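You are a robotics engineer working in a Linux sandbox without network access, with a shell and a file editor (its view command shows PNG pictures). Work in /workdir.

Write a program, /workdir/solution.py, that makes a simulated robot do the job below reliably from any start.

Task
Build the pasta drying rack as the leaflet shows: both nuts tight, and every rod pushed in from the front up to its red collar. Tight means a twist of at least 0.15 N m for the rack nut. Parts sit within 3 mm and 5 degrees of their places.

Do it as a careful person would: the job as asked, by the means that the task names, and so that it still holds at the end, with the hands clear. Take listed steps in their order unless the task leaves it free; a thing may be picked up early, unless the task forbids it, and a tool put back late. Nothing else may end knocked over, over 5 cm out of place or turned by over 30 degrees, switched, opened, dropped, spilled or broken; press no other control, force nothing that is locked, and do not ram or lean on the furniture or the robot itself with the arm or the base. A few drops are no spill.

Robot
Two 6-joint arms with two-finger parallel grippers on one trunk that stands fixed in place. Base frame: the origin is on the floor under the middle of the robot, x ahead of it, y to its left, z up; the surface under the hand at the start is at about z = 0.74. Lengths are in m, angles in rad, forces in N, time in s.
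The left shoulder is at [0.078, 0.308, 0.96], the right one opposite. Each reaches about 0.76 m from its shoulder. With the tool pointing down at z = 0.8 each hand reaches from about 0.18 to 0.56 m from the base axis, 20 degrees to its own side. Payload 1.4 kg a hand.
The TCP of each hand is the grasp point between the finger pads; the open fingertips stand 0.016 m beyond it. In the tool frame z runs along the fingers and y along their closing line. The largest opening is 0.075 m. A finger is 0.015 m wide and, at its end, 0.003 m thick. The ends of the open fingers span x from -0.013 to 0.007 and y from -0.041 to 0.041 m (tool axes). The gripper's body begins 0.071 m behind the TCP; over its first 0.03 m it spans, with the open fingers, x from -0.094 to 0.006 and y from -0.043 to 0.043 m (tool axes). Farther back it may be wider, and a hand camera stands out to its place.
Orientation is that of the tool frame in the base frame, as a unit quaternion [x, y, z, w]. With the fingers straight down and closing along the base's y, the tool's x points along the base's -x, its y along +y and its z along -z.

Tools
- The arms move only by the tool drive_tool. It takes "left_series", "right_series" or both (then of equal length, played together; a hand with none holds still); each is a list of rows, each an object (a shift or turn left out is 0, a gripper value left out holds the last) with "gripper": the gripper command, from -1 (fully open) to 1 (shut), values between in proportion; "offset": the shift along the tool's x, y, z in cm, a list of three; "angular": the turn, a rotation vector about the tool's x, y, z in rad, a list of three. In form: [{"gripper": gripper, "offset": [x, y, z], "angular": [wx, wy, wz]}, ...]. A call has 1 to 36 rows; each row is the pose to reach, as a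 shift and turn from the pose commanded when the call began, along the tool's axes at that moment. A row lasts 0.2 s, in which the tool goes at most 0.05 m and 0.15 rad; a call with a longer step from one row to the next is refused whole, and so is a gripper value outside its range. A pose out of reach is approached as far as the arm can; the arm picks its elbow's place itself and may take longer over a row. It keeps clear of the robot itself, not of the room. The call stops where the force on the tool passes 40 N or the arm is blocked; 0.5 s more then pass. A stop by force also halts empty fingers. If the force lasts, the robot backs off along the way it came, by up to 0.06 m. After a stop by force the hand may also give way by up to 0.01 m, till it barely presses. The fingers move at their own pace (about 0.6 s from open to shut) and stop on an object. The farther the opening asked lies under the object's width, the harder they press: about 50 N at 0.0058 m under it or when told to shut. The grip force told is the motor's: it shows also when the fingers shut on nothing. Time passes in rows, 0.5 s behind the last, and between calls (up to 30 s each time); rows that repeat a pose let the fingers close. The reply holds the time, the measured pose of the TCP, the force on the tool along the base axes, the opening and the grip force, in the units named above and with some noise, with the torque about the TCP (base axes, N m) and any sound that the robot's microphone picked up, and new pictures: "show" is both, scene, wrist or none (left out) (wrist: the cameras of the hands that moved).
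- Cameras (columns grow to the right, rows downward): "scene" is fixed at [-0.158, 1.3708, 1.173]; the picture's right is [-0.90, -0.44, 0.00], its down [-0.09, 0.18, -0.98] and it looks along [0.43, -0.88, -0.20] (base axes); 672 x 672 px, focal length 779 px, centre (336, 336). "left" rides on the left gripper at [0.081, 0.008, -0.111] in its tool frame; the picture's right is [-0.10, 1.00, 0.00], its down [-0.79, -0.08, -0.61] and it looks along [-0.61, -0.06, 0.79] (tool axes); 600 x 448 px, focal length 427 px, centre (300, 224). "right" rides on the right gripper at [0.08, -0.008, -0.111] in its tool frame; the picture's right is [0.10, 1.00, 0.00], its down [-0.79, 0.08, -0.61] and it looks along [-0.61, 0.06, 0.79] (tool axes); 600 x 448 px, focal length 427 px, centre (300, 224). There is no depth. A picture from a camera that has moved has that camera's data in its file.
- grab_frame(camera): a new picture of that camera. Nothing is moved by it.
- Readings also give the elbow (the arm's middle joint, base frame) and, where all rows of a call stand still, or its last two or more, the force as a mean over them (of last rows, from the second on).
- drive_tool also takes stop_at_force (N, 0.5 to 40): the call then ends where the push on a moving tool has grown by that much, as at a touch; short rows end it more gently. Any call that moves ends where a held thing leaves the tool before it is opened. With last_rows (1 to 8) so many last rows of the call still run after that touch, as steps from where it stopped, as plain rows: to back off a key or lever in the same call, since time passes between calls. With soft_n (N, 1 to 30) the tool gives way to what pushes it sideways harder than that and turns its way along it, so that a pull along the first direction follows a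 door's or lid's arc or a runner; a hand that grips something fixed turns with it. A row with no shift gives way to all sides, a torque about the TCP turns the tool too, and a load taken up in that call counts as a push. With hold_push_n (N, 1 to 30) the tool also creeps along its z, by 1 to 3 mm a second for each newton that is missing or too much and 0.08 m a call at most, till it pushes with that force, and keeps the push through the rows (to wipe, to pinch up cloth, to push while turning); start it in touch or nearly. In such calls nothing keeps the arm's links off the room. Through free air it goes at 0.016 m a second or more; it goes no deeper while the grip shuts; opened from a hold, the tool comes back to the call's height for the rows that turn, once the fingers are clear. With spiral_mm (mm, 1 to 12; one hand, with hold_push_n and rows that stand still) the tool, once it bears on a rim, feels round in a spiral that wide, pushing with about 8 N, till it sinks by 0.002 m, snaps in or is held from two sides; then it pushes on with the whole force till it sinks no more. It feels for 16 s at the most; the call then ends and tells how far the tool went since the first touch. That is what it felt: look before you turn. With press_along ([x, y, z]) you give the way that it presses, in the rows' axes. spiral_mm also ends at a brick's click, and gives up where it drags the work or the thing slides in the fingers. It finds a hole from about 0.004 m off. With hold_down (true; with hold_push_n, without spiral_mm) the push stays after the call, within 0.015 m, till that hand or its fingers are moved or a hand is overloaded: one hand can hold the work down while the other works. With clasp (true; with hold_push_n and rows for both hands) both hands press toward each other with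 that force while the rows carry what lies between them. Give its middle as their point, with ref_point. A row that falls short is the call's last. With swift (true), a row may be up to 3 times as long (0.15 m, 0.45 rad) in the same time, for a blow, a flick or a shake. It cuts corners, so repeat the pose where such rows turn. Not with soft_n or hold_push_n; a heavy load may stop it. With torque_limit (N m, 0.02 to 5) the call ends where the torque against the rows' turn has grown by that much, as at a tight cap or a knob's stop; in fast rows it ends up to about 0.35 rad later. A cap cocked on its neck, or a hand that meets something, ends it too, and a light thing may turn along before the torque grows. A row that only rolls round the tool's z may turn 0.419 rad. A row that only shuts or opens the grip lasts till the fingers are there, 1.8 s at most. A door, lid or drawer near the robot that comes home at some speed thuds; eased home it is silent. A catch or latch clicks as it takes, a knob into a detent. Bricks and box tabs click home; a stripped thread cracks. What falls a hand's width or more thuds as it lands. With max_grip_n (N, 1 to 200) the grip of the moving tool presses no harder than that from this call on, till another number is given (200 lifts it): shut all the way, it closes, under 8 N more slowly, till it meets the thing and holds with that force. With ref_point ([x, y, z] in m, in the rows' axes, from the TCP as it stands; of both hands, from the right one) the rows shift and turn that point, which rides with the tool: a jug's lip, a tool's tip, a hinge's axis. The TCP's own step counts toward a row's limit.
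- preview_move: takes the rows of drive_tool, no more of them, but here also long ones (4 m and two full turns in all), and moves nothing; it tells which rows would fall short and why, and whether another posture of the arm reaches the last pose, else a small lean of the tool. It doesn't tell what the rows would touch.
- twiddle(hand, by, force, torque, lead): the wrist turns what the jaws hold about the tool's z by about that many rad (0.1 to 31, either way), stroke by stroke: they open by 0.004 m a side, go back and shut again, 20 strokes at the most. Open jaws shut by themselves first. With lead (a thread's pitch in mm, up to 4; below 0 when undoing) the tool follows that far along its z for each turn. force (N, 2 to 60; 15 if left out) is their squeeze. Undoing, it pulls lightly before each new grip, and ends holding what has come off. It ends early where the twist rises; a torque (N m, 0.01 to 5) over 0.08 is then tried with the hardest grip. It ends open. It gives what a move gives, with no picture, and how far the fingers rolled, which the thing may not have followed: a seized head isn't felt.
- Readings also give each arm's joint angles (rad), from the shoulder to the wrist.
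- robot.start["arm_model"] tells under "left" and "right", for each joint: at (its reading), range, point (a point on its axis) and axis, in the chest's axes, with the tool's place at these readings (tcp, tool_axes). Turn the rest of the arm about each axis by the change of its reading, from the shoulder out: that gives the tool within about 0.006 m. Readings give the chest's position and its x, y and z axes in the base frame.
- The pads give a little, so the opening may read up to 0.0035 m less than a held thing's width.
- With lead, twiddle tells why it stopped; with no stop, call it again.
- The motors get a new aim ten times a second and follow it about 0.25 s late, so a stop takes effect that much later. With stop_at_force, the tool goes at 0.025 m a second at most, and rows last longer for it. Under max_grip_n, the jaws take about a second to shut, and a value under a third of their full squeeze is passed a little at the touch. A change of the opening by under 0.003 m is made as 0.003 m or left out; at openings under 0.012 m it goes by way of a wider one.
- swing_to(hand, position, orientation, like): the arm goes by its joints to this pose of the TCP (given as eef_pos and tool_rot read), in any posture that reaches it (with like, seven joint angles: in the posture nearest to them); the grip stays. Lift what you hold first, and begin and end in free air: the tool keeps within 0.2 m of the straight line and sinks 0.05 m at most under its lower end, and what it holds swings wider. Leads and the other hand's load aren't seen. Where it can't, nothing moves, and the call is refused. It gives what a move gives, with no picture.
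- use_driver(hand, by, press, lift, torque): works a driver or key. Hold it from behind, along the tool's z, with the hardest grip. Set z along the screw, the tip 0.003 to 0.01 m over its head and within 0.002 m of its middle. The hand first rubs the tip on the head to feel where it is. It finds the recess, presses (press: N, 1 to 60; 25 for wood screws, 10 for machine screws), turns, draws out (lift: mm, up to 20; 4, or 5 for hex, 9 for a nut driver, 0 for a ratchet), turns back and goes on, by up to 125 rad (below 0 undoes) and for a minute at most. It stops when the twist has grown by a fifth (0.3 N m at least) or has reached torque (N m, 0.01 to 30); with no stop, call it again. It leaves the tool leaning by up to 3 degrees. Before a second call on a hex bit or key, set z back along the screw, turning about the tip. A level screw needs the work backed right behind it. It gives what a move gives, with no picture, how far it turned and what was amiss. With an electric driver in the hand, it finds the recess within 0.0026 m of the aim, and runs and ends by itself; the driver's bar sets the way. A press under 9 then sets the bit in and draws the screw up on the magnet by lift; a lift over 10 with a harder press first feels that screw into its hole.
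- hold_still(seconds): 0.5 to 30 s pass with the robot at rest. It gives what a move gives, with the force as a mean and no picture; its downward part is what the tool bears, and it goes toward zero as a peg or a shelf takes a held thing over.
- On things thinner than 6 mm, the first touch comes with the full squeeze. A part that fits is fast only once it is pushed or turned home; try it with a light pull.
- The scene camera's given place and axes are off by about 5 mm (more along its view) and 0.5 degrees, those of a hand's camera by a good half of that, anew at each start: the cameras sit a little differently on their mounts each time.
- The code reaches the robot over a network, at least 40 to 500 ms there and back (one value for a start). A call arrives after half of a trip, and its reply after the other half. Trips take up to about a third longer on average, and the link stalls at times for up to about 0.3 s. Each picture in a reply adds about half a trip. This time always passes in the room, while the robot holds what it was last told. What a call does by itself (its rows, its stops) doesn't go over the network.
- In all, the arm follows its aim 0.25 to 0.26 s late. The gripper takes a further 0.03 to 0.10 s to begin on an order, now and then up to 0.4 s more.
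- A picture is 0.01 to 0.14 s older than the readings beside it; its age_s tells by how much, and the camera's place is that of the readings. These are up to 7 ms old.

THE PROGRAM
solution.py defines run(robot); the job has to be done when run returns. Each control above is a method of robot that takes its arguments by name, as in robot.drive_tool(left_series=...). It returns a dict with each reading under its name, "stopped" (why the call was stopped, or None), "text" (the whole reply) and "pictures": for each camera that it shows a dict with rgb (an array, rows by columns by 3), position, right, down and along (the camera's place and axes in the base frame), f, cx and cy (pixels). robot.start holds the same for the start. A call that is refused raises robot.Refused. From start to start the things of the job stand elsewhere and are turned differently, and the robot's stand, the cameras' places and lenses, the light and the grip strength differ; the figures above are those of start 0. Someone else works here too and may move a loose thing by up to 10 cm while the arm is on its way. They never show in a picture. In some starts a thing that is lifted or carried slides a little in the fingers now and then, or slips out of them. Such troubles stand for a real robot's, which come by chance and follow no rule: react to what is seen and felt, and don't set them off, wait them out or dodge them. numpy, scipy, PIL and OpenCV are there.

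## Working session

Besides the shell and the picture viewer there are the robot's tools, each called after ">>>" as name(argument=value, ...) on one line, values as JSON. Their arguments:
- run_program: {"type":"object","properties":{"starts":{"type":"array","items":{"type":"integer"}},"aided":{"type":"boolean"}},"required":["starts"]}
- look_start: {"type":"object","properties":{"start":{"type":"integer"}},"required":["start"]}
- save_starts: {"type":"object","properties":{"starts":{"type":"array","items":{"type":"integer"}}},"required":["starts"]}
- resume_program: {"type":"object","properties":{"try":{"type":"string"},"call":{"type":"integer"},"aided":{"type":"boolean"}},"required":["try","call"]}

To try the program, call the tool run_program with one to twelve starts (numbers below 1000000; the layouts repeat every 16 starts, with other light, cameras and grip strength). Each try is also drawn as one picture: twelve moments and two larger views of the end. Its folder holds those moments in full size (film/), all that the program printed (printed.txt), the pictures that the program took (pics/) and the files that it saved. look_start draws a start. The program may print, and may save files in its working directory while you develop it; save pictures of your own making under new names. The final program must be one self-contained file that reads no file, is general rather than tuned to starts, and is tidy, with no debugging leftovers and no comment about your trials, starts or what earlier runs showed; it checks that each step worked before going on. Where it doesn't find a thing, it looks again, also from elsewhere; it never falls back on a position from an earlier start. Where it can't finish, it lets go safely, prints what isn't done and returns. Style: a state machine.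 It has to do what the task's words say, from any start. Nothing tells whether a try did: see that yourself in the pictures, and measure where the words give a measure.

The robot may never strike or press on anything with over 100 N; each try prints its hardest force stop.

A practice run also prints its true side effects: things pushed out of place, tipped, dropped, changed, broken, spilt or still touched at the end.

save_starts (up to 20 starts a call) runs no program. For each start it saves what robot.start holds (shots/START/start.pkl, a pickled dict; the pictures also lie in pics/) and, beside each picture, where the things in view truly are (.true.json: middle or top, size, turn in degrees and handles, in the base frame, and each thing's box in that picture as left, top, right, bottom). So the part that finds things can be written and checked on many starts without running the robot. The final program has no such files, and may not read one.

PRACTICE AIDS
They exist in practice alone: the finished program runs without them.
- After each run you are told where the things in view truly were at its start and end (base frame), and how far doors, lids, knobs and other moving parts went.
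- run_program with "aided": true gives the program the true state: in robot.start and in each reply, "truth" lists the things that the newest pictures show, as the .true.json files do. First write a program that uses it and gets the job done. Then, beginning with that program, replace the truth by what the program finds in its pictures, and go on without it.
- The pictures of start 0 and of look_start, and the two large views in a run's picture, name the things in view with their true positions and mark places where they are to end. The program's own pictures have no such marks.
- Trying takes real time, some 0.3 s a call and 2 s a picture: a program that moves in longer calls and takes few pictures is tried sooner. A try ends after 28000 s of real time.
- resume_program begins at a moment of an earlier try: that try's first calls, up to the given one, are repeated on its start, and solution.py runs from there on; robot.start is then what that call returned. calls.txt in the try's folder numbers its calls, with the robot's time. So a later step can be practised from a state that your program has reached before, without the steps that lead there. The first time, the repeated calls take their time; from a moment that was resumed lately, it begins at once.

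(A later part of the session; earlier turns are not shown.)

```bash
cd /workdir; cat dev/inject2.py; cat dev/hooks.py; cat dev/xl.py; tail -30 runs/038_start137/printed.txt
```

```text
# drops on purpose (dev only)
DROP = {'post': 0.6, 'beam': 0.6, 'nut': 0.0, 'rod': 0.0}
QUICK, RODS = True, 4
_travel = Bench.travel
def _drop_travel(self, arm, path, opening):
    part = self.held(arm)
    if not hasattr(self, 'inj'):
        self.inj, self.decided = np.random.default_rng(int(self.robot.start['pictures']['scene']['rgb'].sum())), {}
    if part and path:
        key = self.world.parts.index(part)
        if key not in self.decided:
            self.decided[key] = self.inj.random() < DROP[part.kind]
        if self.decided[key] and (part.kind != 'beam' or self.inj.random() < 0.6):
            self.decided[key] = False
            k = max(1, int(self.inj.uniform(0.05, 1.05) * len(path)))
            self.follow(arm, path[:k], opening)
            dbg('#### DROP', part.kind, mm(self.world.where(part)[:3, 3]), 'call', self.robot.n)
            arm.set_fingers(min(0.07, arm.opening + 0.02)); self.robot.hold_still(seconds=1.0); arm.set_fingers(0)
            self.feel_hold(arm)
            return _travel(self, arm, path[k - 1:], opening)
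    return _travel(self, arm, path, opening)
Bench.travel = _drop_travel
if QUICK:
    def _tighten(self):
        next(nut for nut in self.nuts if nut.parent in self.posts and not nut.placed).placed = True
    Job.tighten = _tighten
    _next = Job.next_state
    def _next_state(self):
        s = _next(self)
        return 'DONE' if s == 'NUT' else s
    Job.next_state = _next_state

_update = World.update
_PICN = [0]
def draw_fit(world, picture, S=1):
    im = cv2.resize(np.clip(picture.image, 0, 255).astype(np.uint8), None, fx=S, fy=S, interpolation=cv2.INTER_CUBIC)
    cs, _ = cv2.findContours((picture.depth < 5).astype(np.uint8), cv2.RETR_LIST, cv2.CHAIN_APPROX_SIMPLE)
    cv2.drawContours(im, [c * S for c in cs], -1, (0, 120, 255), 1)
    frames = {part: world.where(part) for part in world.known()}
    for part in world.known():
        for pixels, depths, normals, shape, _ in world.edge_points(picture, part, frames):
            off, sc, bl = picture.find_edges(pixels, depths, normals, shape, np.full(len(pixels), 3))
            for u, ok, b in zip(pixels, ((sc > 0.2) & (np.abs(off) < 1.5)).any(1), bl):
                cv2.circle(im, tuple(np.round(((u + 0.5) * S - 0.5) * 16).astype(int).tolist()), int(10 * S), (0, 255, 0) if ok else (0, 255, 255) if b else (255, 0, 255), -1, cv2.LINE_AA, 4)
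    return im
def _upd(self, picture, **k):
    before = picture.frame.copy(); t0 = time.process_time()
    _update(self, picture, **k)
    d = difference(picture.frame, before)
    agg = {}
    for p in self.known():
        if p.seen.visible and (p.kind != 'rod' or p.is_held()): agg.setdefault(p.kind, []).append('%d/%d/%d' % tuple(p.seen))
    _PICN[0] += 1
    dbg('  pic %d c%d %s jump %s %s %.1fs' % (_PICN[0], self.robot.n, picture.camera, mm(d[:3]), dg(d[3:]), time.process_time() - t0), ' '.join(k + ':' + ','.join(v) for k, v in agg.items()))
    os.makedirs('fit', exist_ok=True); cv2.imwrite('fit/%03d.jpg' % _PICN[0], draw_fit(self, picture)[..., ::-1], [cv2.IMWRITE_JPEG_QUALITY, 92])
World.update = _upd
def truth_report(job, kinds=None):
    names = {'base': 'rack base', 'beam': 'rack beam', 'post': 'rack post', 'nut': 'rack nut', 'rod': 'drying rod', 'rest': 'post rest'}
    tr = job.robot.last.get('truth', [])
    for p in job.world.known():
        if kinds and p.kind not in kinds: continue
        T = job.world.where(p); c = apply(T, {'post': (0, 0, 0.104), 'nut': (0, 0, 0.01)}.get(p.kind, (0, 0, 0)))
        cand = [t for t in tr if t['name'] == names[p.kind]]
        if cand:
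            t = min(cand, key=lambda t: norm(c - t['centre']))
            dbg('   truth', p.kind, t['centre'], t['yaw'], t['tilt'], 'est-true', mm(c - t['centre']), 'yaw', dg(heading(T[:3, 0])))
        else: dbg('   est', p.kind, c)

_upd0 = World.update
def _upd2(self, picture, **k):
    _upd0(self, picture, **k)
    names = {'base': 'rack base', 'beam': 'rack beam', 'post': 'rack post', 'nut': 'rack nut', 'rod': 'drying rod', 'rest': 'post rest'}
    tr = self.robot.last.get('truth', [])
    base = self.all('base')[0]; tb = [t for t in tr if t['name'] == 'rack base']
    if tb and base.frame is not None: self._gauge = self.where(base)[:3, 3] - tb[0]['centre']
    for p in self.known():
        if isinstance(p.parent, Arm):
            c = apply(self.where(p), {'post': (0, 0, 0.104), 'nut': (0, 0, 0.01)}.get(p.kind, (0, 0, 0))) - getattr(self, '_gauge', 0)
            cand = [t for t in tr if t['name'] == names[p.kind]]
            if cand:
                t = min(cand, key=lambda t: norm(c - t['centre']))
                dbg('      held', p.kind, 'est-true', mm(c - t['centre']), 'true', t['centre'], t['yaw'], t['tilt'], 'inhand', mm(p.frame[:3, 3]), dg(rotvec(p.frame[:3, :3] @ p.parent.grip.frame[:3, :3])))
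World.update = _upd2

def aim_camera(arm, target, azimuth, elevation, distance, below=10):
    """tool pose that puts the camera at azimuth/elevation (deg) from target"""
    way = np.array([np.cos(azimuth * DEG) * np.cos(elevation * DEG), np.sin(azimuth * DEG) * np.cos(elevation * DEG), np.sin(elevation * DEG)])
    axes = hand_axes(azimuth * DEG + np.pi, (90 - elevation + below - 37.7) * DEG)
    return pose(np.array(target) + distance * way - axes @ arm.camera_seat()[:3, 3], axes)
def watch(job, arm, target, azimuth, elevation=20, distance=0.22, below=10):
    best = None
    for da in (0, -10, 10, -20, 20, -35, 35, -50, 50):
        for de in (0, 10, -10, 20):
            for dd in (0, 0.04, 0.08, 0.13):
                q = arm.solve(aim_camera(arm, target, azimuth + da, elevation + de, distance + dd, below))
                cost = abs(da) / 20 + abs(de) / 15 + dd / 0.04
                if q is not None and (best is None or cost < best[0]) and Space(job.world, arm).gap(q) > 0.02: best = cost, q, (da, de, dd)
    dbg('watch', best and best[2])
    job.go(arm, best[1]); return job.world.look(arm.side)
def hold(job, arm, part, spread=(0.001, 0.001, 0.001, 0.02, 0.02, 0.02)):
    job.world.put(part, job.world.where(part), np.array(spread), arm)
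def tr(job, name):
    for t in job.robot.last.get('truth', []):
        if name in t['name']: dbg('   T', {k: v for k, v in t.items() if k not in ('box', 'size')})
def st(arm, tag=''):
    T = arm.tool(); dbg(tag, 'c%d' % arm.robot.n, arm.side, 'tcp', mm(T[:3, 3]), 'lag', mm(arm.command - arm.joints), 'F', arm.force, 'T', arm.torque, 'open', mm(arm.opening))
def auto_job(robot):
    import glob
    for f in sorted(glob.glob('/workdir/runs/*/c*.job'), reverse=True):
        if f < '/workdir/runs/012': break
        n = os.path.basename(f)[1:-4]
        for l in open(os.path.dirname(f) + '/calls.txt'):
            w = l.split()
            if w and w[0] == n and abs(float(w[1]) - robot.start['clock']) < 0.06:
                job = load_job(f, robot)
                if all(np.abs(np.array(robot.start[a.side + '_joint angles'])[a.live] - a.joints).max() < 0.01 for a in job.arms):
                    dbg('loaded', f); return job
    raise Exception('no job for clock %s' % robot.start['clock'])
def resume_main(robot):
    job = auto_job(robot)
    job.__dict__.setdefault('pushed', True); job.run(job._state)
POST: the post slipped out of the left hand
POST: the post does not go into its place
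POST: the post slipped out of the left hand
ion axis must match exactly, but along dimension 1, the array at index 0 has size 6 and the array at index 1 has size 0
```

```bash
cd /workdir; cat src/50_space.py; cat dev/devwrap.py
```

```text
# ---------------------------------------------------------------- free space

class Space:
    """What an arm, with whatever it carries, has to keep clear of."""

    def __init__(self, world, arm, ignore=(), carried=None, opening=None, partner_at=None):
        self.arm, self.opening = arm, opening
        if carried is None:
            carried = [(part, part.frame) for part in world.known() if part.parent is arm]
        self.carried = carried
        self.locals = np.array([inverse(solid.frame) for solid in KEEP_OUT])
        self.halves = np.array([solid.half for solid in KEEP_OUT])
        self.cloud = STAND_CLOUD
        self.partner_hulls = arm.partner.hulls(partner_at)
        self.partner_cloud = np.vstack([apply(frame, hull.skin) for frame, hull in self.partner_hulls])
        for part in world.known():
            if part not in ignore and part not in dict(carried):
                moves = part.parent is arm.partner and partner_at is not None
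                self.add(part, self.partner_hulls[-1][0] @ part.frame if moves else world.where(part))
        for part in world.parts:
            if part.frame is None and part.haunts:
                self.add(part, part.last_pose)

    def add(self, part, frame):
        self.locals = np.vstack([self.locals, [inverse(frame @ solid.frame) for solid in part.solids]])
        self.halves = np.vstack([self.halves, [solid.half for solid in part.solids]])
        self.cloud = np.vstack([self.cloud, apply(frame, part.cloud)])

    def gap_of(self, points):
        local = points @ self.locals[:, :3, :3].transpose(0, 2, 1) + self.locals[:, None, :3, 3]
        return min((np.abs(local) - self.halves[:, None]).max(2).min(), points[:, 2].min() - TABLE)

    def in_sight(self, eye, target):
        ray = np.linspace(eye, target + 0.035 * unit(eye - target), 40)
        return self.gap_of(ray) > 0.004 and all(hull.distance(apply(inverse(frame), ray)) > 0.008
                                                for frame, hull in self.partner_hulls)

    def partner_gap(self, postures):
        return min(hull.distance(apply(inverse(frame), self.partner_cloud))
                   for joints in postures for frame, hull in self.arm.hulls(joints, self.opening))

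    def gap(self, joints):
        """The least distance between the arm or its load and anything else. The robot keeps clear of its
        stand by its readings, so the hand has to be clear of it by these as well."""
        hulls = self.arm.hulls(joints, self.opening)
        hand = np.vstack([apply(frame, hull.skin) for frame, hull in hulls[:8] + hulls[-1:]])
        gaps = [self.gap_of(np.vstack([apply(frame, hull.points) for frame, hull in hulls[:8] + hulls[9:]])),
                hulls[8][1].distance(apply(inverse(hulls[8][0]), hand)) + 0.004, self.arm.lead_of_wrist(joints) - 0.015]
        if hand[:, 0].min() < 0.21:
            as_read = apply(self.arm.nominal(joints)[0] @ inverse(hulls[-1][0]), hand)
            gaps += [solid.distance(apply(inverse(solid.frame), as_read)).min() for solid in ROBOT_STAND]
        for frame, hull in hulls:
            local = inverse(frame)
            gaps += [hull.distance(apply(local, self.cloud)), hull.distance(apply(local, self.partner_cloud)) - 0.01]
        for part, grip in self.carried:
            frame = hulls[-1][0] @ grip
            points = apply(frame, part.cloud)
            gaps.append(self.gap_of(points))
            gaps += [hull.distance(apply(inverse(link), points)) for link, hull in hulls[8:10]]
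            for solid in part.solids:
                local = inverse(frame @ solid.frame)
                gaps += [solid.distance(apply(local, self.cloud)).min(),
                         solid.distance(apply(local, self.partner_cloud)).min() - 0.01]
        return min(gaps)

    @staticmethod
    def straight(start, end, is_free):
        count = int(np.abs(end - start).max() / 0.04) + 2
        path = np.linspace(start, end, count)
        order = sorted(range(1, count), key=lambda i: -(i & -i))
        return list(path[1:]) if all(is_free(path[i]) for i in order) else None

    def route(self, end):
        """A joint path from the arm's place to end, or None. It keeps the wider of the margins if it can."""
        start = self.arm.joints
        ends = [(joints, 0.8 * self.gap(joints) - 0.001) for joints in (start, end)]
        for margin, growth, tries in ((0.022, 0.05, 150), (0.015, 0.0, 500)) if ends[1][1] > -0.0035 else ():
            path = self.connect(start, end, tries, lambda joints: self.gap(joints) > min(
                [margin] + [gap + growth * norm(joints - other) for other, gap in ends]))
            if path:
                return path
        return None

    def connect(self, start, end, tries, is_free):
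        """Grows a tree of postures from either end till the two meet."""
        arm, path = self.arm, self.straight(start, end, is_free)
        if path:
            return path
        random = np.random.default_rng(0)
        trees = [[(start, [])], [(end, [])]]
        for count in range(tries):
            grown, other = trees[count % 2], trees[1 - count % 2]
            joints, way = grown[random.integers(len(grown)) if count > 40 else 0]
            shift = random.normal(0, 0.04, 3) + [-0.03, 0, 0.04]
            step = np.linalg.lstsq(arm.jacobian(joints), np.r_[shift, random.normal(0, 0.1, 3)], rcond=0.05)[0]
            via = np.clip(joints + step * min(1, 0.6 / np.abs(step).max()), *(arm.limits + [0.04, -0.04]).T)
            leg = is_free(via) and self.straight(joints, via, is_free)
            if not leg:
                continue
            grown.append((via, way + leg))
            goal, back = min(other, key=lambda node: norm(node[0] - via) + 0.02 * len(node[1]))
            bridge = self.straight(via, goal, is_free)
            if bridge:
                path = [grown[0][0]] + way + leg + bridge[:-1] + back[::-1] + [other[0][0]]
                return (path if count % 2 == 0 else path[::-1])[1:]
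        return None


# ---------------------------------------------------------------- finding things

class Map:
    """What several pictures agree on, seen from above. Pixels that show one of the known bodies tell nothing."""
    CELL, LOW, SHAPE = 0.0025, np.array([0.12, -0.7]), (280, 560)
    LEVELS = TABLE + np.arange(0.006, 0.27, 0.01)

    def __init__(self, pictures, known=()):
        self.pictures, self.known = pictures, known
        self.cells = (np.moveaxis(np.indices(self.SHAPE), 0, -1) * self.CELL + self.LOW).astype(np.float32)

    def evidence(self, kinds, heights, doubt=0.3):
        """A layer for each height, from -1 (no picture shows one of the materials there) to nearly 1 (many do)."""
        total, count = (np.full((len(heights), *self.SHAPE), prior, np.float32) for prior in (-doubt, doubt))
        for picture in self.pictures:
            telling = np.ones(picture.depth.shape, np.uint8)
            for body in self.known:
                telling[picture.covered_by(body)[0]] = 0
            weight = cv2.erode(telling, np.ones((5, 5), np.uint8)) * np.float32(0.6 if picture.camera == "scene" else 1)
            vote = 2 * np.max([likeness(picture.image, kind) for kind in kinds], 0) - 1
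            layers, to_camera = np.dstack([vote * weight, weight]), inverse(picture.frame).astype(np.float32)
            ground = self.cells @ to_camera[:3, :2].T + to_camera[:3, 3]
            for i, height in enumerate(np.float32(heights)):
                seen = ground + height * to_camera[:3, 2]
                pixels = picture.project(seen)
                votes = picture.sample(pixels, layers) * picture.is_free(pixels, seen[..., 2])[..., None]
                total[i] += votes[..., 0]
                count[i] += votes[..., 1]
        return total / count

    def views(self, places):
        """How many of the hands' pictures show these places on the table."""
        count = np.zeros(len(places))
        for picture, corner in itertools.product(self.pictures, corners((-0.04, -0.04, TABLE), (0.04, 0.04, TABLE))):
            seen = apply(inverse(picture.frame), np.c_[places, np.zeros(len(places))] + corner)
            count += picture.is_free(picture.project(seen), seen[:, 2]) * (seen[:, 2] < 0.55) / 8
        return count

    def read(self, layer, places):
        cells = ((places - self.LOW) / self.CELL)[..., ::-1].astype(np.float32)
        return cv2.remap(layer, cells.reshape(len(cells), -1, 2), None, cv2.INTER_LINEAR).reshape(places.shape[:-1])

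    def spots(self, layer, radius, least):
        """The middles of small patches, best first."""
        smooth = cv2.GaussianBlur(layer, (0, 0), radius / self.CELL / 2)
        peaks = (smooth >= cv2.dilate(smooth, np.ones((11, 11), np.uint8))) & (smooth > least)
        return self.cells[peaks][np.argsort(-smooth[peaks])][:20].astype(float)

    @staticmethod
    def template(length, width):
        """Points on a bar and around it, and their weights."""
        along = np.linspace(-0.47, 0.47, 16) * length
        inside = [(x, y * width) for x in along for y in (-0.35, 0, 0.35)]
        around = [(x, y * (width / 2 + 0.011)) for x in along for y in (-1, 1)]
        around += [(x * (length / 2 + out), y * width) for x in (-1, 1) for out in (0.008, 0.018) for y in (-0.3, 0.3)]
        return np.array(inside + around), np.r_[[1 / len(inside)] * len(inside), [-1 / len(around)] * len(around)]

    def bar(self, layer, length, width, places=None, ahead=0.0):
        """Score, place and yaw of the best fitting level bar; its middle lies ahead of the place."""
        if places is None:
            places = self.cells[::2, ::2][cv2.blur(layer, (3, 3))[::2, ::2] > 0].astype(float)
        (offsets, weights), best = self.template(length, width), (-1.0, None, None)
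        for yaw in np.arange(0, 360 if ahead else 180, 2) * DEG if len(places) else ():
            scores = self.read(layer, places[:30000, None] + (offsets + [ahead, 0]) @ turn(yaw * EZ)[:2, :2].T) @ weights
            if scores.max() > best[0]:
                best = float(scores.max()), places[scores.argmax()], yaw
        return best

    def blobs(self, kind):
        """The middles of small things of a material at any height, best first."""
        volume = np.array([cv2.GaussianBlur(layer, (0, 0), 3) for layer in self.evidence([kind], self.LEVELS)])
        volume -= 0.5 * (self.LEVELS - TABLE)[:, None, None]
        return [np.r_[place, self.LEVELS[np.argmax([self.read(layer, place[None])[0] for layer in volume])]]
                for place in self.spots(volume.max(0), 0.003, -0.2)[:3]]

    def sticks(self, kinds, length, width):
        """Frames of bars that lie any way at any height, best first. They are found by trying pairs of points."""
        volume, random = self.evidence(kinds, self.LEVELS, 0.7), np.random.default_rng(0)
        low, size = np.r_[self.LOW, self.LEVELS[0]], np.array([self.CELL, self.CELL, self.LEVELS[1] - self.LEVELS[0]])
        offsets, weights = self.template(length, width)

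        def best_of(ends):
            middles, ways = ends.mean(1), unit(ends[:, 1] - ends[:, 0])
            sides = unit(cross(EZ + 1e-6 * EX, ways))
            points = middles[:, None] + offsets[:, :1] * ways[:, None] + offsets[:, 1:] * sides[:, None]
            votes = map_coordinates(volume, ((points - low) / size).T[[2, 0, 1]], order=1, mode="nearest").T
            scores = np.maximum(votes, -0.4) @ weights
            scores -= 0.5 * (middles[:, 2] - TABLE) + 50 * np.maximum(0, TABLE + width / 3 - ends[..., 2].min(1))
            best = scores.argmax()
            return scores[best], middles[best] + np.outer([-0.5, 0.5], length * ways[best])

        cells = np.argwhere(volume > 0.15)
        seeds, sureness, found = low + cells[:, [1, 2, 0]] * size, volume[tuple(cells.T)] ** 4, []
        while len(seeds) > 20 and len(found) < 3:
            first, second = seeds[random.choice(len(seeds), (2, 200000), p=sureness / sureness.sum(dtype=float))]
            apart = np.linalg.norm(second - first, axis=1)
            pairs = np.stack([first, second], 1)[(apart > 0.2 * length) & (apart < length)][:8000]
            if not len(pairs):
                break
            ways = unit(pairs[:, 1] - pairs[:, 0])
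            middles = pairs.mean(1) + ways * random.uniform(-0.3, 0.3, (len(pairs), 1)) * length
            score, ends = best_of(middles[:, None] + np.array([[-0.5], [0.5]]) * length * ways[:, None])
            for spread in np.geomspace(0.015, 0.001, 10):
                slides = random.normal(0, 2 * spread, (300, 1, 1)) * unit(ends[1] - ends[0])
                score, ends = best_of(np.vstack([ends[None], ends + slides + random.normal(0, spread, (300, 2, 3))]))
            found.append((-score, along_x(ends.mean(0), ends[1] - ends[0])))
            keep = np.linalg.norm(cross(seeds - ends[0], unit(ends[1] - ends[0])), axis=1) > width + 0.02
            seeds, sureness = seeds[keep], sureness[keep]
        dbg('sticks', [(round(-float(cost), 2), mm(frame[:3, 3]).tolist(), frame[:3, 0].round(2).tolist()) for cost, frame in ranked(found)])
        return [frame for cost, frame in ranked(found) if cost < -0.25]

    def leads(self, kind):
        """For each thing that may be a stray part of this kind, the poses that the part might have there."""
        def quarters(axis, counts):
            return [pose(rotation=turn(count * np.pi / 2 * axis)) for count in counts]

        if kind == "nut":
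            turns = quarters(EY, (0, 2)) + [yaw @ side for yaw in quarters(EZ, np.arange(0, 4, 0.5))
                                            for side in quarters(EY, [1])]
            return [[pose(place) @ way @ pose(-NUT_HEIGHT / 2 * EZ) for way in turns] for place in self.blobs("green")]
        if kind == "post":
            kinds, size = ["lit wood"], (POST_LENGTH + TENON_LENGTH, POST_SIDE)
            turns = [roll @ end @ pose((TENON_LENGTH - POST_LENGTH) / 2 * EZ)
                     for roll in quarters(EX, (0, 0.5)) for end in quarters(EY, (-1, 1))]
        elif kind == "beam":
            kinds, size, turns = ["lit wood"], BEAM_SIZE[:2], quarters(EX, (0, 0.5, 1, 1.5))
        else:
            kinds, size, turns = ["lit wood", "red"], (2 * ROD_HALF, 1.5 * ROD_RADIUS), quarters(EZ, (0, 2))
        return [[frame @ way for way in turns] for frame in self.sticks(kinds, *size)]


# ---------------------------------------------------------------- DEV ONLY
import pickle, os, sys, traceback, time
np.set_printoptions(precision=4, suppress=True, linewidth=170)
_LOG = []
def dbg(*a):
    with open('dbg.txt', 'a') as f: print(*a, file=f)
def mm(v): return (np.asarray(v) * 1000).round(1)
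def dg(v): return np.degrees(v).round(2)
class Rec:
    def __init__(s, r):
        s._r = r; s.Refused = r.Refused; s.start = r.start; s.n = 0; s.clock = r.start['clock']; s.last = r.start; s.truth = {}
        _LOG.append(('start', None, s._pack(r.start)))
    def _pack(s, rep):
        for t in rep.get('truth', []): s.truth.setdefault(t['name'], [])
        out = dict(rep)
        out['pictures'] = {c: dict(p, rgb=cv2.imencode('.jpg', p['rgb'], [cv2.IMWRITE_JPEG_QUALITY, 97, cv2.IMWRITE_JPEG_SAMPLING_FACTOR, cv2.IMWRITE_JPEG_SAMPLING_FACTOR_444])[1]) for c, p in rep.get('pictures', {}).items()}
        return out
    def __getattr__(s, name):
        if name.startswith('_'): raise AttributeError(name)
        def f(**kw):
            rep = getattr(s._r, name)(**kw); s.n += 1; s.last = rep; s.clock = rep.get('clock', s.clock)
            _LOG.append((name, kw, s._pack(rep)))
            head = rep['text'].split('clock:')[0].strip()
            if name != 'grab_frame' and (rep.get('stopped') or head or 'sound' in rep['text']):
                dbg('   [call %d %s t=%s] stopped=%s | %s | %s' % (s.n, name, rep.get('clock'), rep.get('stopped'), head, [l for l in rep['text'].split('\n') if 'sound' in l]))
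            return rep
        return f
    def __getstate__(s): return {'n': s.n}
    def __setstate__(s, d): s.__dict__.update(d)
def dump_job(job, name):
    class P(pickle.Pickler):
        def reducer_override(self, o):
            if isinstance(o, type) and o.__name__ in globals() and globals()[o.__name__] is o: return getattr, (_NS(), o.__name__)
            if isinstance(o, _NS): return __import__, ('_solns',)
            return NotImplemented
    with open('%s.job' % name, 'wb') as f: P(f).dump(job)
class _NS: pass
def load_job(path, robot):
    import types
    m = types.ModuleType('_solns'); m.__dict__.update(globals()); sys.modules['_solns'] = m
    job = pickle.load(open(path, 'rb')); robot.n = job.robot.n
    job.robot = job.world.robot = robot
    for side, arm in job.world.arms.items(): arm.robot = robot; arm.errors = job.world.state[job.world.blocks[side]]
    for p in job.world.parts: q = Part(p.kind, p.block); p.shapes, p.solids, p.cloud = q.shapes, q.solids, q.cloud; p.__dict__ = dict(q.__dict__, **p.__dict__)
    return job
_run = globals().get('run')
def run(robot):
    r = Rec(robot); t0 = time.time()
    try: (globals().get('dev_main') or (resume_main if robot.start['clock'] > 1 else _run))(r)
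    except Exception: dbg(traceback.format_exc()); print(traceback.format_exc()[-120:])
    finally:
        pickle.dump(_LOG, open('log.pkl', 'wb')); dbg('real s', round(time.time() - t0), 'calls', r.n)
```

```bash
cd /workdir; tail -45 runs/038_start137/dbg.txt | cut -c1-220
```

```text
  pic 73 c359 right jump [-0.1  0.2  0. ] [0.01 0.02 0.05] 0.2s base:39/39/39 beam:52/59/61 rest:28/30/31 post:67/69/69,34/35/37
      held beam est-true [-1.1 -0.9  0.8] true [0.355, -0.054, 0.986] -139.0 62 inhand [39.  -0.5  6. ] [  0.08 179.45   0.78]
confirm beam (52, 59, 61)
grasp beam right width 24.0 miss [1.3 0.4 0.4]
  pic 74 c364 right jump [0.3 0.1 0.1] [ 0.08 -0.09  0.04] 0.4s base:36/36/36 beam:29/40/40 rest:31/31/31 post:78/78/80 nut:15/18/18
      held beam est-true [-0.1  0.4  0.3] true [0.355, -0.055, 0.984] -140.0 62 inhand [-2.2 -0.4  0.7] [-0.05 -0.01 -0.23]
  pic 75 c365 scene jump [-0.  0.  0.] [-0. -0. -0.] 0.2s base:49/56/56 beam:89/89/90 rest:89/98/98 post:39/40/52,43/43/52 nut:22/26/26,24/27/27
      held beam est-true [-0.1  0.3  0.2] true [0.355, -0.055, 0.984] -140.0 62 inhand [-2.1 -0.4  0.6] [ 0.08  0.21 -0.16]
  pic 76 c366 left jump [0.1 0.1 0.1] [ 0.04 -0.04  0.03] 0.6s base:9/9/9 beam:39/39/41 post:27/27/27
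      held beam est-true [-0.1  0.2  0.3] true [0.355, -0.055, 0.984] -140.0 62 inhand [-2.  -0.4  0.5] [-0.06  0.23 -0.15]
#### DROP beam [ 439.6  150.2 1025.2] call 370
Traceback (most recent call last):
  File "solution.py", line 2582, in run
    try: (globals().get('dev_main') or (resume_main if robot.start['clock'] > 1 else _run))(r)
         ~~~~~~~~~~~~~~~~~~~~~~~~~~~~~~~~~~~~~~~~~~~~~~~~~~~~~~~~~~~~~~~~~~~~~~~~~~~~~~~~~~^^^
  File "solution.py", line 2531, in run
    Job(robot).run()
    ~~~~~~~~~~~~~~^^
  File "solution.py", line 1936, in run
    states[state]()
    ~~~~~~~~~~~~~^^
  File "solution.py", line 2235, in fit_beam
    self.present(arm, self.base, postures, tips(), 15, [None, -EX, arm.sign * -EY])
    ~~~~~~~~~~~~^^^^^^^^^^^^^^^^^^^^^^^^^^^^^^^^^^^^^^^^^^^^^^^^^^^^^^^^^^^^^^^^^^^
  File "solution.py", line 2113, in present
    self.go(arm, postures[0])
    ~~~~~~~^^^^^^^^^^^^^^^^^^
  File "solution.py", line 1480, in go
    self.travel(arm, path, opening)
    ~~~~~~~~~~~^^^^^^^^^^^^^^^^^^^^
  File "solution.py", line 2696, in _drop_travel
    return _travel(self, arm, path[k - 1:], opening)
  File "solution.py", line 1464, in travel
    self.follow(arm, path, opening)
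    ~~~~~~~~~~~^^^^^^^^^^^^^^^^^^^^
  File "solution.py", line 1455, in follow
    stopped = arm.drive(path, opening, pace, push)
  File "solution.py", line 649, in drive
    path = np.vstack([self.joints, path])
ValueError: all the input array dimensions except for the concatenation axis must match exactly, but along dimension 1, the array at index 0 has size 6 and the array at index 1 has size 0

real s 881 calls 373
```

```bash
cd /workdir; grep -v "^   feed\|^aim\|^admit" runs/038_start128/dbg.txt | sed -n 1,200p | cut -c1-200 | tail -130
```

```text
      held post est-true [-0.7 -0.  16.3] true [0.384, 0.172, 0.879] -1.0 1 inhand [107.8  -3.  131.4] [ 0.03  2.26 -0.93]
line up post 2.4
  pic 21 c207 right jump [ 0. -0. -0.] [ 0.   -0.   -0.01] 0.1s base:40/47/50 beam:63/65/69 rest:20/21/30 post:37/38/73 nut:17/17/20
      held post est-true [-0.9  0.1 16.1] true [0.384, 0.172, 0.879] -1.0 0 inhand [107.6  -2.9 131.7] [ 0.05  2.19 -0.87]
line up post 2.5
  pic 22 c215 right jump [ 0.  -0.  -0.1] [-0.    0.   -0.01] 0.1s base:38/46/50 beam:62/66/69 rest:20/21/30 post:36/37/73 nut:19/19/22
      held post est-true [-0.6  0.  16.2] true [0.384, 0.172, 0.879] -1.0 0 inhand [107.7  -3.  131.6] [ 0.05  2.22 -0.87]
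line up post 2.4
lowered post [0.  1.8 0. ] left 14.7 2.1
  pic 23 c231 right jump [ 0. -0. -0.] [-0. -0. -0.] 0.3s base:39/46/49 beam:62/66/69 rest:20/21/30 post:37/38/71 nut:17/17/20
      held post est-true [-0.4 -0.8 15.3] true [0.384, 0.171, 0.88] -1.0 1 inhand [107.8  -2.4 131.6] [-0.06  2.33 -0.76]
line up post 0.8
lowered post [-0.  -1.8 -0. ] left 14.5 1.4
!!!!! SETBACK POST the post does not go into its place call 241
===== RECOVER call 241 t 328.6
  pic 24 c246 left jump [ 0.1 -0.3  0.1] [ 0.07 -0.1  -0.13] 0.3s rest:38/38/38 post:25/28/28,92/93/93
      held post est-true [ 0.8  0.6 15.7] true [0.377, 0.168, 0.892] -1.0 2 inhand [108.3  -0.5 131.7] [-0.01  2.41 -0.29]
  pic 25 c247 scene jump [-0.  -0.   0.1] [ 0. -0.  0.] 0.3s base:58/62/62 beam:113/114/114 rest:52/53/53 post:64/67/94,52/52/52 nut:23/26/26,7/8/8
      held post est-true [ 0.6  0.7 15.4] true [0.377, 0.168, 0.892] -1.0 2 inhand [109.8  -0.4 130.9] [-0.13  3.1  -0.38]
===== POST call 247 t 340.9
  pic 26 c249 left jump [ 0.   0.  -0.2] [-0.    0.03  0.08] 0.3s rest:36/36/36 post:24/28/28,92/93/93
      held post est-true [ 0.7  0.6 15.4] true [0.381, 0.172, 0.892] 0.0 1 inhand [109.4  -0.4 131.1] [-0.16  2.94 -0.35]
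  pic 27 c250 scene jump [-0.  0.  0.] [ 0. -0.  0.] 0.3s base:57/61/61 beam:113/114/114 rest:52/53/53 post:63/67/94,52/52/52 nut:23/26/26,7/8/8
      held post est-true [ 0.6  0.6 15.2] true [0.381, 0.172, 0.892] 0.0 1 inhand [110.   -0.4 130.9] [-0.19  3.18 -0.39]
doubts [3.4]
watch right off -5.04 rise 10 0
  pic 28 c252 right jump [ 0.2 -0.2 -0. ] [-0.01 -0.04 -0.09] 0.3s base:32/34/36 beam:15/34/34 rest:16/16/21 post:28/31/61 nut:12/16/16
      held post est-true [-0.   0.6 16.8] true [0.381, 0.172, 0.891] 0.0 1 inhand [109.   -0.5 129.8] [-0.2   3.15 -0.44]
doubts [1.4]
watch right off 39.06 rise 10 0.05
  pic 29 c254 right jump [-0.2 -0.2 -0.2] [-0.06  0.05  0.08] 0.2s base:29/39/39 beam:29/29/29 rest:24/24/28 post:34/34/66 nut:23/26/29
      held post est-true [-0.1  0.5 16.8] true [0.381, 0.172, 0.891] 0.0 1 inhand [109.   -0.6 129.8] [-0.08  3.2  -0.31]
doubts [1.3]
watch right off -10.8 rise 10 0
  pic 30 c256 right jump [-0.5  0.7  0.4] [0.09 0.08 0.05] 0.2s base:28/29/36 beam:27/35/36 rest:18/18/20 post:22/24/62 nut:24/27/30
      held post est-true [-0.1 -0.1 16.9] true [0.381, 0.172, 0.891] -1.0 1 inhand [109.1  -0.8 129.6] [-0.07  3.27 -0.4 ]
  pic 31 c264 right jump [-0.   0.1  0.1] [ 0.  0. -0.] 0.7s base:27/27/36 beam:28/35/36 rest:19/19/20 post:6/29/64 nut:25/27/30
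      held post est-true [ 4.8  0.1 13.5] true [0.388, 0.172, 0.889] 0.0 4 inhand [109.   -0.8 129.4] [-0.07  3.29 -0.41]
  pic 32 c265 scene jump [ 0.  -0.   0.1] [ 0.  0. -0.] 0.2s base:39/44/44 beam:113/114/114 rest:53/53/53 post:16/50/94,52/52/52 nut:23/26/26,8/8/8
      held post est-true [ 4.8  0.1 13.5] true [0.388, 0.172, 0.889] 0.0 4 inhand [109.   -0.8 129.4] [-0.08  3.28 -0.43]
  pic 33 c266 left jump [ 2.  -0.7  2.1] [-0.45 -0.71  0.24] 0.4s rest:4/4/4 post:17/26/27,8/8/8
      held post est-true [ 8.  -1.  17.6] true [0.388, 0.172, 0.889] 0.0 4 inhand [109.   -1.1 129.4] [-0.06  3.27 -0.53]
recovered post [-18.4   1.8  -1.5] [ 0.52  6.09 -0.13] (107, 114, 180) from (39, 105, 185)
recovered post [-18.4   1.8   1.4] [ 0.53  6.21 -0.17] (107, 111, 176) from (107, 114, 180)
recovered post [-18.7   1.5  -5.4] [ 0.42  6.18 -0.16] (114, 123, 184) from (107, 111, 176)
recovered post [-19.3   1.5 -15.7] [ 0.44  6.22 -0.13] (156, 172, 196) from (114, 123, 184)
line up post 26.4
  pic 34 c270 right jump [ 0.2 -0.1 -0.1] [-0.01  0.    0.01] 0.9s base:24/28/32 beam:24/35/36 rest:19/19/20 post:0/43/67 nut:14/28/30
      held post est-true [33.9 -5.1  4.6] true [0.351, 0.177, 0.89] -2.0 1 inhand [111.5  -4.8 146.1] [-0.42  9.77 -0.85]
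  pic 35 c271 scene jump [-0.   0.1  0.1] [0. 0. 0.] 0.2s base:30/43/43 beam:22/22/22 rest:53/53/53 post:0/79/103,52/52/52 nut:13/15/15
      held post est-true [33.9 -5.   4.6] true [0.351, 0.177, 0.89] -2.0 1 inhand [111.5  -4.8 146.1] [-0.42  9.77 -0.85]
  pic 36 c272 left jump [-1.3  0.8 -1.2] [ 0.26  0.48 -0.21] 0.5s rest:8/8/9 post:12/13/29,4/6/6
      held post est-true [30.3 -5.7  3. ] true [0.351, 0.177, 0.89] -2.0 1 inhand [111.6  -5.4 145.7] [-0.3   9.63 -0.85]
line up post 5.8
!!!!! SETBACK POST the post cannot be lined up call 272
===== RECOVER call 272 t 380.6
  pic 37 c277 left jump [-0.2 -0.2 -0.1] [ 0.    0.   -0.02] 0.1s rest:11/11/11 post:12/13/29,84/84/84
      held post est-true [28.7 -4.4  3.7] true [0.426, 0.162, 0.891] 0.0 6 inhand [112.4  -5.6 144.9] [-0.28  9.76 -0.84]
  pic 38 c278 scene jump [-0.1  0.1  0. ] [-0. -0.  0.] 0.3s base:64/73/73 beam:21/21/21 rest:52/52/52 post:0/62/102,52/52/52 nut:12/14/14
      held post est-true [27.7 -4.4  3.7] true [0.427, 0.162, 0.891] 0.0 6 inhand [112.4  -5.6 144.9] [-0.28  9.75 -0.84]
  pic 39 c279 right jump [-0.2  0.2  0.3] [ 0.02 -0.09 -0.01] 0.1s base:5/5/5
      held post est-true [27.6 -4.4  3.7] true [0.427, 0.162, 0.891] 0.0 6 inhand [112.4  -5.6 144.9] [-0.28  9.75 -0.84]
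  pic 40 c280 scene jump [-0.1  0.1 -0. ] [-0. -0.  0.] 0.4s base:64/73/73 beam:18/18/18 rest:52/52/52 post:0/62/102,52/52/52 nut:12/14/14
      held post est-true [27.7 -4.2  3.7] true [0.427, 0.162, 0.891] 0.0 6 inhand [112.4  -5.6 144.8] [-0.28  9.74 -0.84]
  pic 41 c281 right jump [-0.1  0.   0.1] [-0.01 -0.01 -0.01] 0.1s base:5/5/5
      held post est-true [27.7 -4.2  3.7] true [0.427, 0.162, 0.891] 0.0 6 inhand [112.4  -5.6 144.8] [-0.28  9.74 -0.84]
  pic 42 c282 left jump [-0.  -0.1 -0.1] [ 0.02 -0.02  0.04] 0.1s rest:10/10/10 post:12/13/29,83/83/83
      held post est-true [27.8 -4.5  3.9] true [0.427, 0.162, 0.891] 0.0 6 inhand [112.6  -5.7 144.5] [-0.26  9.79 -0.84]
watch right off 0.0 rise 22 0
  pic 43 c284 right jump [ 0.3 -0.1  0. ] [-0.04 -0.08  0.06] 0.3s base:52/60/60 beam:9/9/9 rest:51/51/53 post:3/46/83 nut:11/11/13
      held post est-true [29.3 -4.7  3.9] true [0.427, 0.162, 0.891] 0.0 6 inhand [112.   -5.8 145. ] [-0.24  9.59 -0.86]
  pic 44 c285 right jump [0. 0. 0.] [ 0.   -0.    0.02] 0.3s base:52/60/60 beam:9/9/9 rest:50/51/53 post:3/46/83 nut:11/11/13
      held post est-true [29.5 -4.7  3.8] true [0.427, 0.162, 0.891] 0.0 6 inhand [111.9  -5.8 145.2] [-0.24  9.57 -0.86]
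  pic 45 c286 scene jump [-0.1  0.1  0. ] [ 0. -0.  0.] 0.2s base:57/66/66 beam:17/17/17 rest:52/52/52 post:0/62/103,52/52/52 nut:12/14/14
      held post est-true [29.5 -4.7  3.8] true [0.427, 0.162, 0.891] 0.0 6 inhand [111.9  -5.8 145.2] [-0.23  9.57 -0.86]
  pic 46 c287 left jump [ 0. -0. -0.] [ 0.   -0.02  0.06] 0.1s rest:10/10/10 post:12/13/29,82/83/83
      held post est-true [27.9 -4.6  4.3] true [0.428, 0.162, 0.891] 0.0 6 inhand [112.1  -6.  145.1] [-0.21  9.63 -0.88]
!!!!! SETBACK RECOVER the post is not to be made out in the hand call 287
===== RECOVER call 287 t 410.5
  pic 47 c291 left jump [-0.1 -0.1 -0.1] [ 0.01 -0.02  0.07] 0.1s rest:9/10/10 post:12/13/29,82/83/83
      held post est-true [28.2 -4.5  3.6] true [0.428, 0.162, 0.892] 0.0 5 inhand [112.5  -6.1 144.7] [-0.17  9.78 -0.91]
  pic 48 c292 scene jump [-0.1  0.   0. ] [ 0. -0.  0.] 0.3s base:66/75/76 beam:16/16/16 rest:52/52/52 post:0/61/103,52/52/52 nut:12/14/14
      held post est-true [28.2 -4.5  3.6] true [0.428, 0.162, 0.892] 0.0 5 inhand [112.5  -6.1 144.7] [-0.17  9.81 -0.91]
  pic 49 c293 right jump [-0.2 -0.1  0.1] [-0.04  0.04 -0.07] 0.1s base:4/4/4
      held post est-true [28.2 -4.5  3.6] true [0.428, 0.162, 0.892] 0.0 5 inhand [112.5  -6.1 144.6] [-0.17  9.81 -0.91]
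  pic 50 c294 scene jump [-0.1  0.1  0. ] [-0. -0.  0.] 0.4s base:65/76/76 beam:15/15/15 rest:52/52/52 post:0/61/103,52/52/52 nut:12/14/14
      held post est-true [28.1 -4.3  3.6] true [0.428, 0.162, 0.892] 0.0 5 inhand [112.8  -6.1 144.3] [-0.18  9.91 -0.9 ]
  pic 51 c295 right jump [-0.1  0.   0. ] [-0.01 -0.   -0.01] 0.1s base:4/4/4
      held post est-true [28.1 -4.3  3.6] true [0.428, 0.162, 0.892] 0.0 5 inhand [112.8  -6.1 144.3] [-0.18  9.91 -0.9 ]
  pic 52 c296 left jump [-0.  -0.  -0.1] [0.01 0.   0.06] 0.1s rest:8/8/8 post:12/13/29,83/83/83
      held post est-true [28.4 -4.3  3.9] true [0.428, 0.162, 0.892] 0.0 5 inhand [113.   -6.2 144.2] [-0.15  9.99 -0.93]
watch right off 12.5 rise 35 0.05
  pic 53 c298 right jump [ 0.3  0.2 -0. ] [-0.03 -0.05  0.04] 0.9s base:64/73/73 beam:33/44/44 rest:52/52/57 post:1/49/90,11/11/11 nut:23/26/26
      held post est-true [28.7 -4.3  3.6] true [0.429, 0.162, 0.892] 1.0 5 inhand [112.1  -6.4 145. ] [-0.11  9.72 -0.95]
  pic 54 c299 right jump [ 0.  0. -0.] [-0.   -0.    0.01] 0.9s base:65/73/73 beam:34/44/44 rest:52/52/57 post:1/51/90,11/11/11 nut:23/26/26
      held post est-true [28.7 -4.3  3.6] true [0.429, 0.162, 0.892] 1.0 5 inhand [112.1  -6.4 145.1] [-0.11  9.7  -0.95]
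  pic 55 c300 scene jump [-0.  0.  0.] [ 0. -0.  0.] 0.3s base:64/76/76 beam:15/15/15 rest:52/52/52 post:0/61/102,52/52/52 nut:12/14/14
      held post est-true [28.8 -4.3  3.6] true [0.429, 0.162, 0.892] 1.0 5 inhand [112.   -6.4 145.1] [-0.12  9.69 -0.95]
  pic 56 c301 left jump [-0.1 -0.  -0. ] [ 0.   -0.    0.03] 0.1s rest:8/8/8 post:12/13/29,83/84/84
      held post est-true [28.5 -4.4  4. ] true [0.429, 0.162, 0.892] 1.0 5 inhand [112.1  -6.6 144.9] [-0.07  9.76 -0.98]
!!!!! SETBACK RECOVER the post is not to be made out in the hand call 301
===== RECOVER call 301 t 435.3
  pic 57 c305 left jump [-0. -0. -0.] [ 0.   -0.    0.03] 0.1s rest:8/8/8 post:12/13/29,81/83/83
      held post est-true [28.7 -4.3  4. ] true [0.429, 0.162, 0.892] 1.0 5 inhand [112.4  -6.7 144.7] [-0.05  9.88 -1.  ]
  pic 58 c306 scene jump [-0.1  0.  -0. ] [-0. -0.  0.] 0.4s base:65/76/76 beam:15/15/15 rest:52/52/52 post:0/61/103,52/52/52 nut:12/14/14
      held post est-true [28.6 -4.3  4.1] true [0.429, 0.162, 0.892] 1.0 5 inhand [112.4  -6.7 144.6] [-0.05  9.92 -1.  ]
  pic 59 c307 right jump [0.1 0.1 0. ] [ 0.06 -0.07 -0.02] 0.1s base:4/4/4
      held post est-true [28.6 -4.3  4.1] true [0.429, 0.162, 0.892] 1.0 5 inhand [112.4  -6.7 144.6] [-0.05  9.92 -1.  ]
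  pic 60 c308 scene jump [-0.1  0.  -0. ] [-0. -0.  0.] 0.4s base:65/76/76 beam:15/15/15 rest:52/52/52 post:0/61/104,52/52/52 nut:12/14/14
      held post est-true [28.7 -4.2  4. ] true [0.429, 0.162, 0.892] 1.0 5 inhand [112.5  -6.7 144.5] [-0.05  9.96 -1.  ]
  pic 61 c309 right jump [-0.  0.  0.] [-0.   -0.   -0.01] 0.1s base:4/4/4
      held post est-true [28.7 -4.2  4. ] true [0.429, 0.162, 0.892] 1.0 5 inhand [112.5  -6.7 144.5] [-0.05  9.96 -1.  ]
  pic 62 c310 left jump [-0. -0. -0.] [ 0.   -0.    0.02] 0.1s rest:8/8/8 post:12/13/29,81/83/83
      held post est-true [28.6 -4.3  3.9] true [0.429, 0.162, 0.892] 1.0 5 inhand [112.7  -6.8 144.3] [-0.03 10.04 -1.02]
watch right off 12.5 rise 22 0.05
  pic 63 c312 right jump [ 0.2 -0.2  0.1] [-0.01 -0.06 -0.07] 0.9s base:75/83/83 beam:32/46/48 rest:54/54/62 post:2/51/90,12/12/12 nut:22/23/26
      held post est-true [29.4 -4.3  3.3] true [0.429, 0.162, 0.892] 1.0 5 inhand [112.   -6.9 145. ] [ 0.01  9.72 -1.04]
  pic 64 c313 right jump [-0.  0.  0.] [-0. -0.  0.] 0.9s base:72/81/81 beam:30/46/48 rest:52/52/62 post:1/50/90,12/12/12 nut:22/23/26
      held post est-true [29.4 -4.3  3.3] true [0.429, 0.162, 0.892] 1.0 5 inhand [112.   -6.9 145. ] [ 0.01  9.68 -1.04]
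  pic 65 c314 scene jump [-0.  0.  0.] [ 0. -0.  0.] 0.3s base:64/76/76 beam:15/15/15 rest:52/52/52 post:0/63/103,52/52/52 nut:11/12/12
      held post est-true [29.4 -4.3  3.3] true [0.429, 0.162, 0.892] 1.0 5 inhand [111.9  -6.9 145. ] [ 0.01  9.69 -1.04]
  pic 66 c315 left jump [ 0. -0. -0.] [-0.   -0.01  0.01] 0.1s rest:8/8/8 post:12/13/29,81/82/82
      held post est-true [29.1 -4.3  3.9] true [0.429, 0.162, 0.892] 1.0 5 inhand [112.   -7.1 144.9] [ 0.04  9.75 -1.07]
!!!!! SETBACK RECOVER the post is not to be made out in the hand call 315
===== RECOVER call 315 t 460.5
  pic 67 c319 left jump [-0. -0. -0.] [-0.   -0.01  0.02] 0.1s rest:8/8/8 post:12/13/29,81/82/82
      held post est-true [29.1 -5.3  3.9] true [0.429, 0.163, 0.892] 1.0 5 inhand [112.3  -7.2 144.6] [ 0.07  9.86 -1.1 ]
  pic 68 c320 scene jump [-0.  0. -0.] [-0. -0.  0.] 0.4s base:65/76/76 beam:12/12/12 rest:52/52/52 post:0/61/103,52/52/52 nut:11/12/12
      held post est-true [29.1 -5.3  4. ] true [0.429, 0.163, 0.892] 1.0 5 inhand [112.2  -7.2 144.6] [ 0.07  9.85 -1.1 ]
  pic 69 c321 right jump [-0.  0.  0.] [ 0.03 -0.01 -0.02] 0.1s base:5/5/5
```

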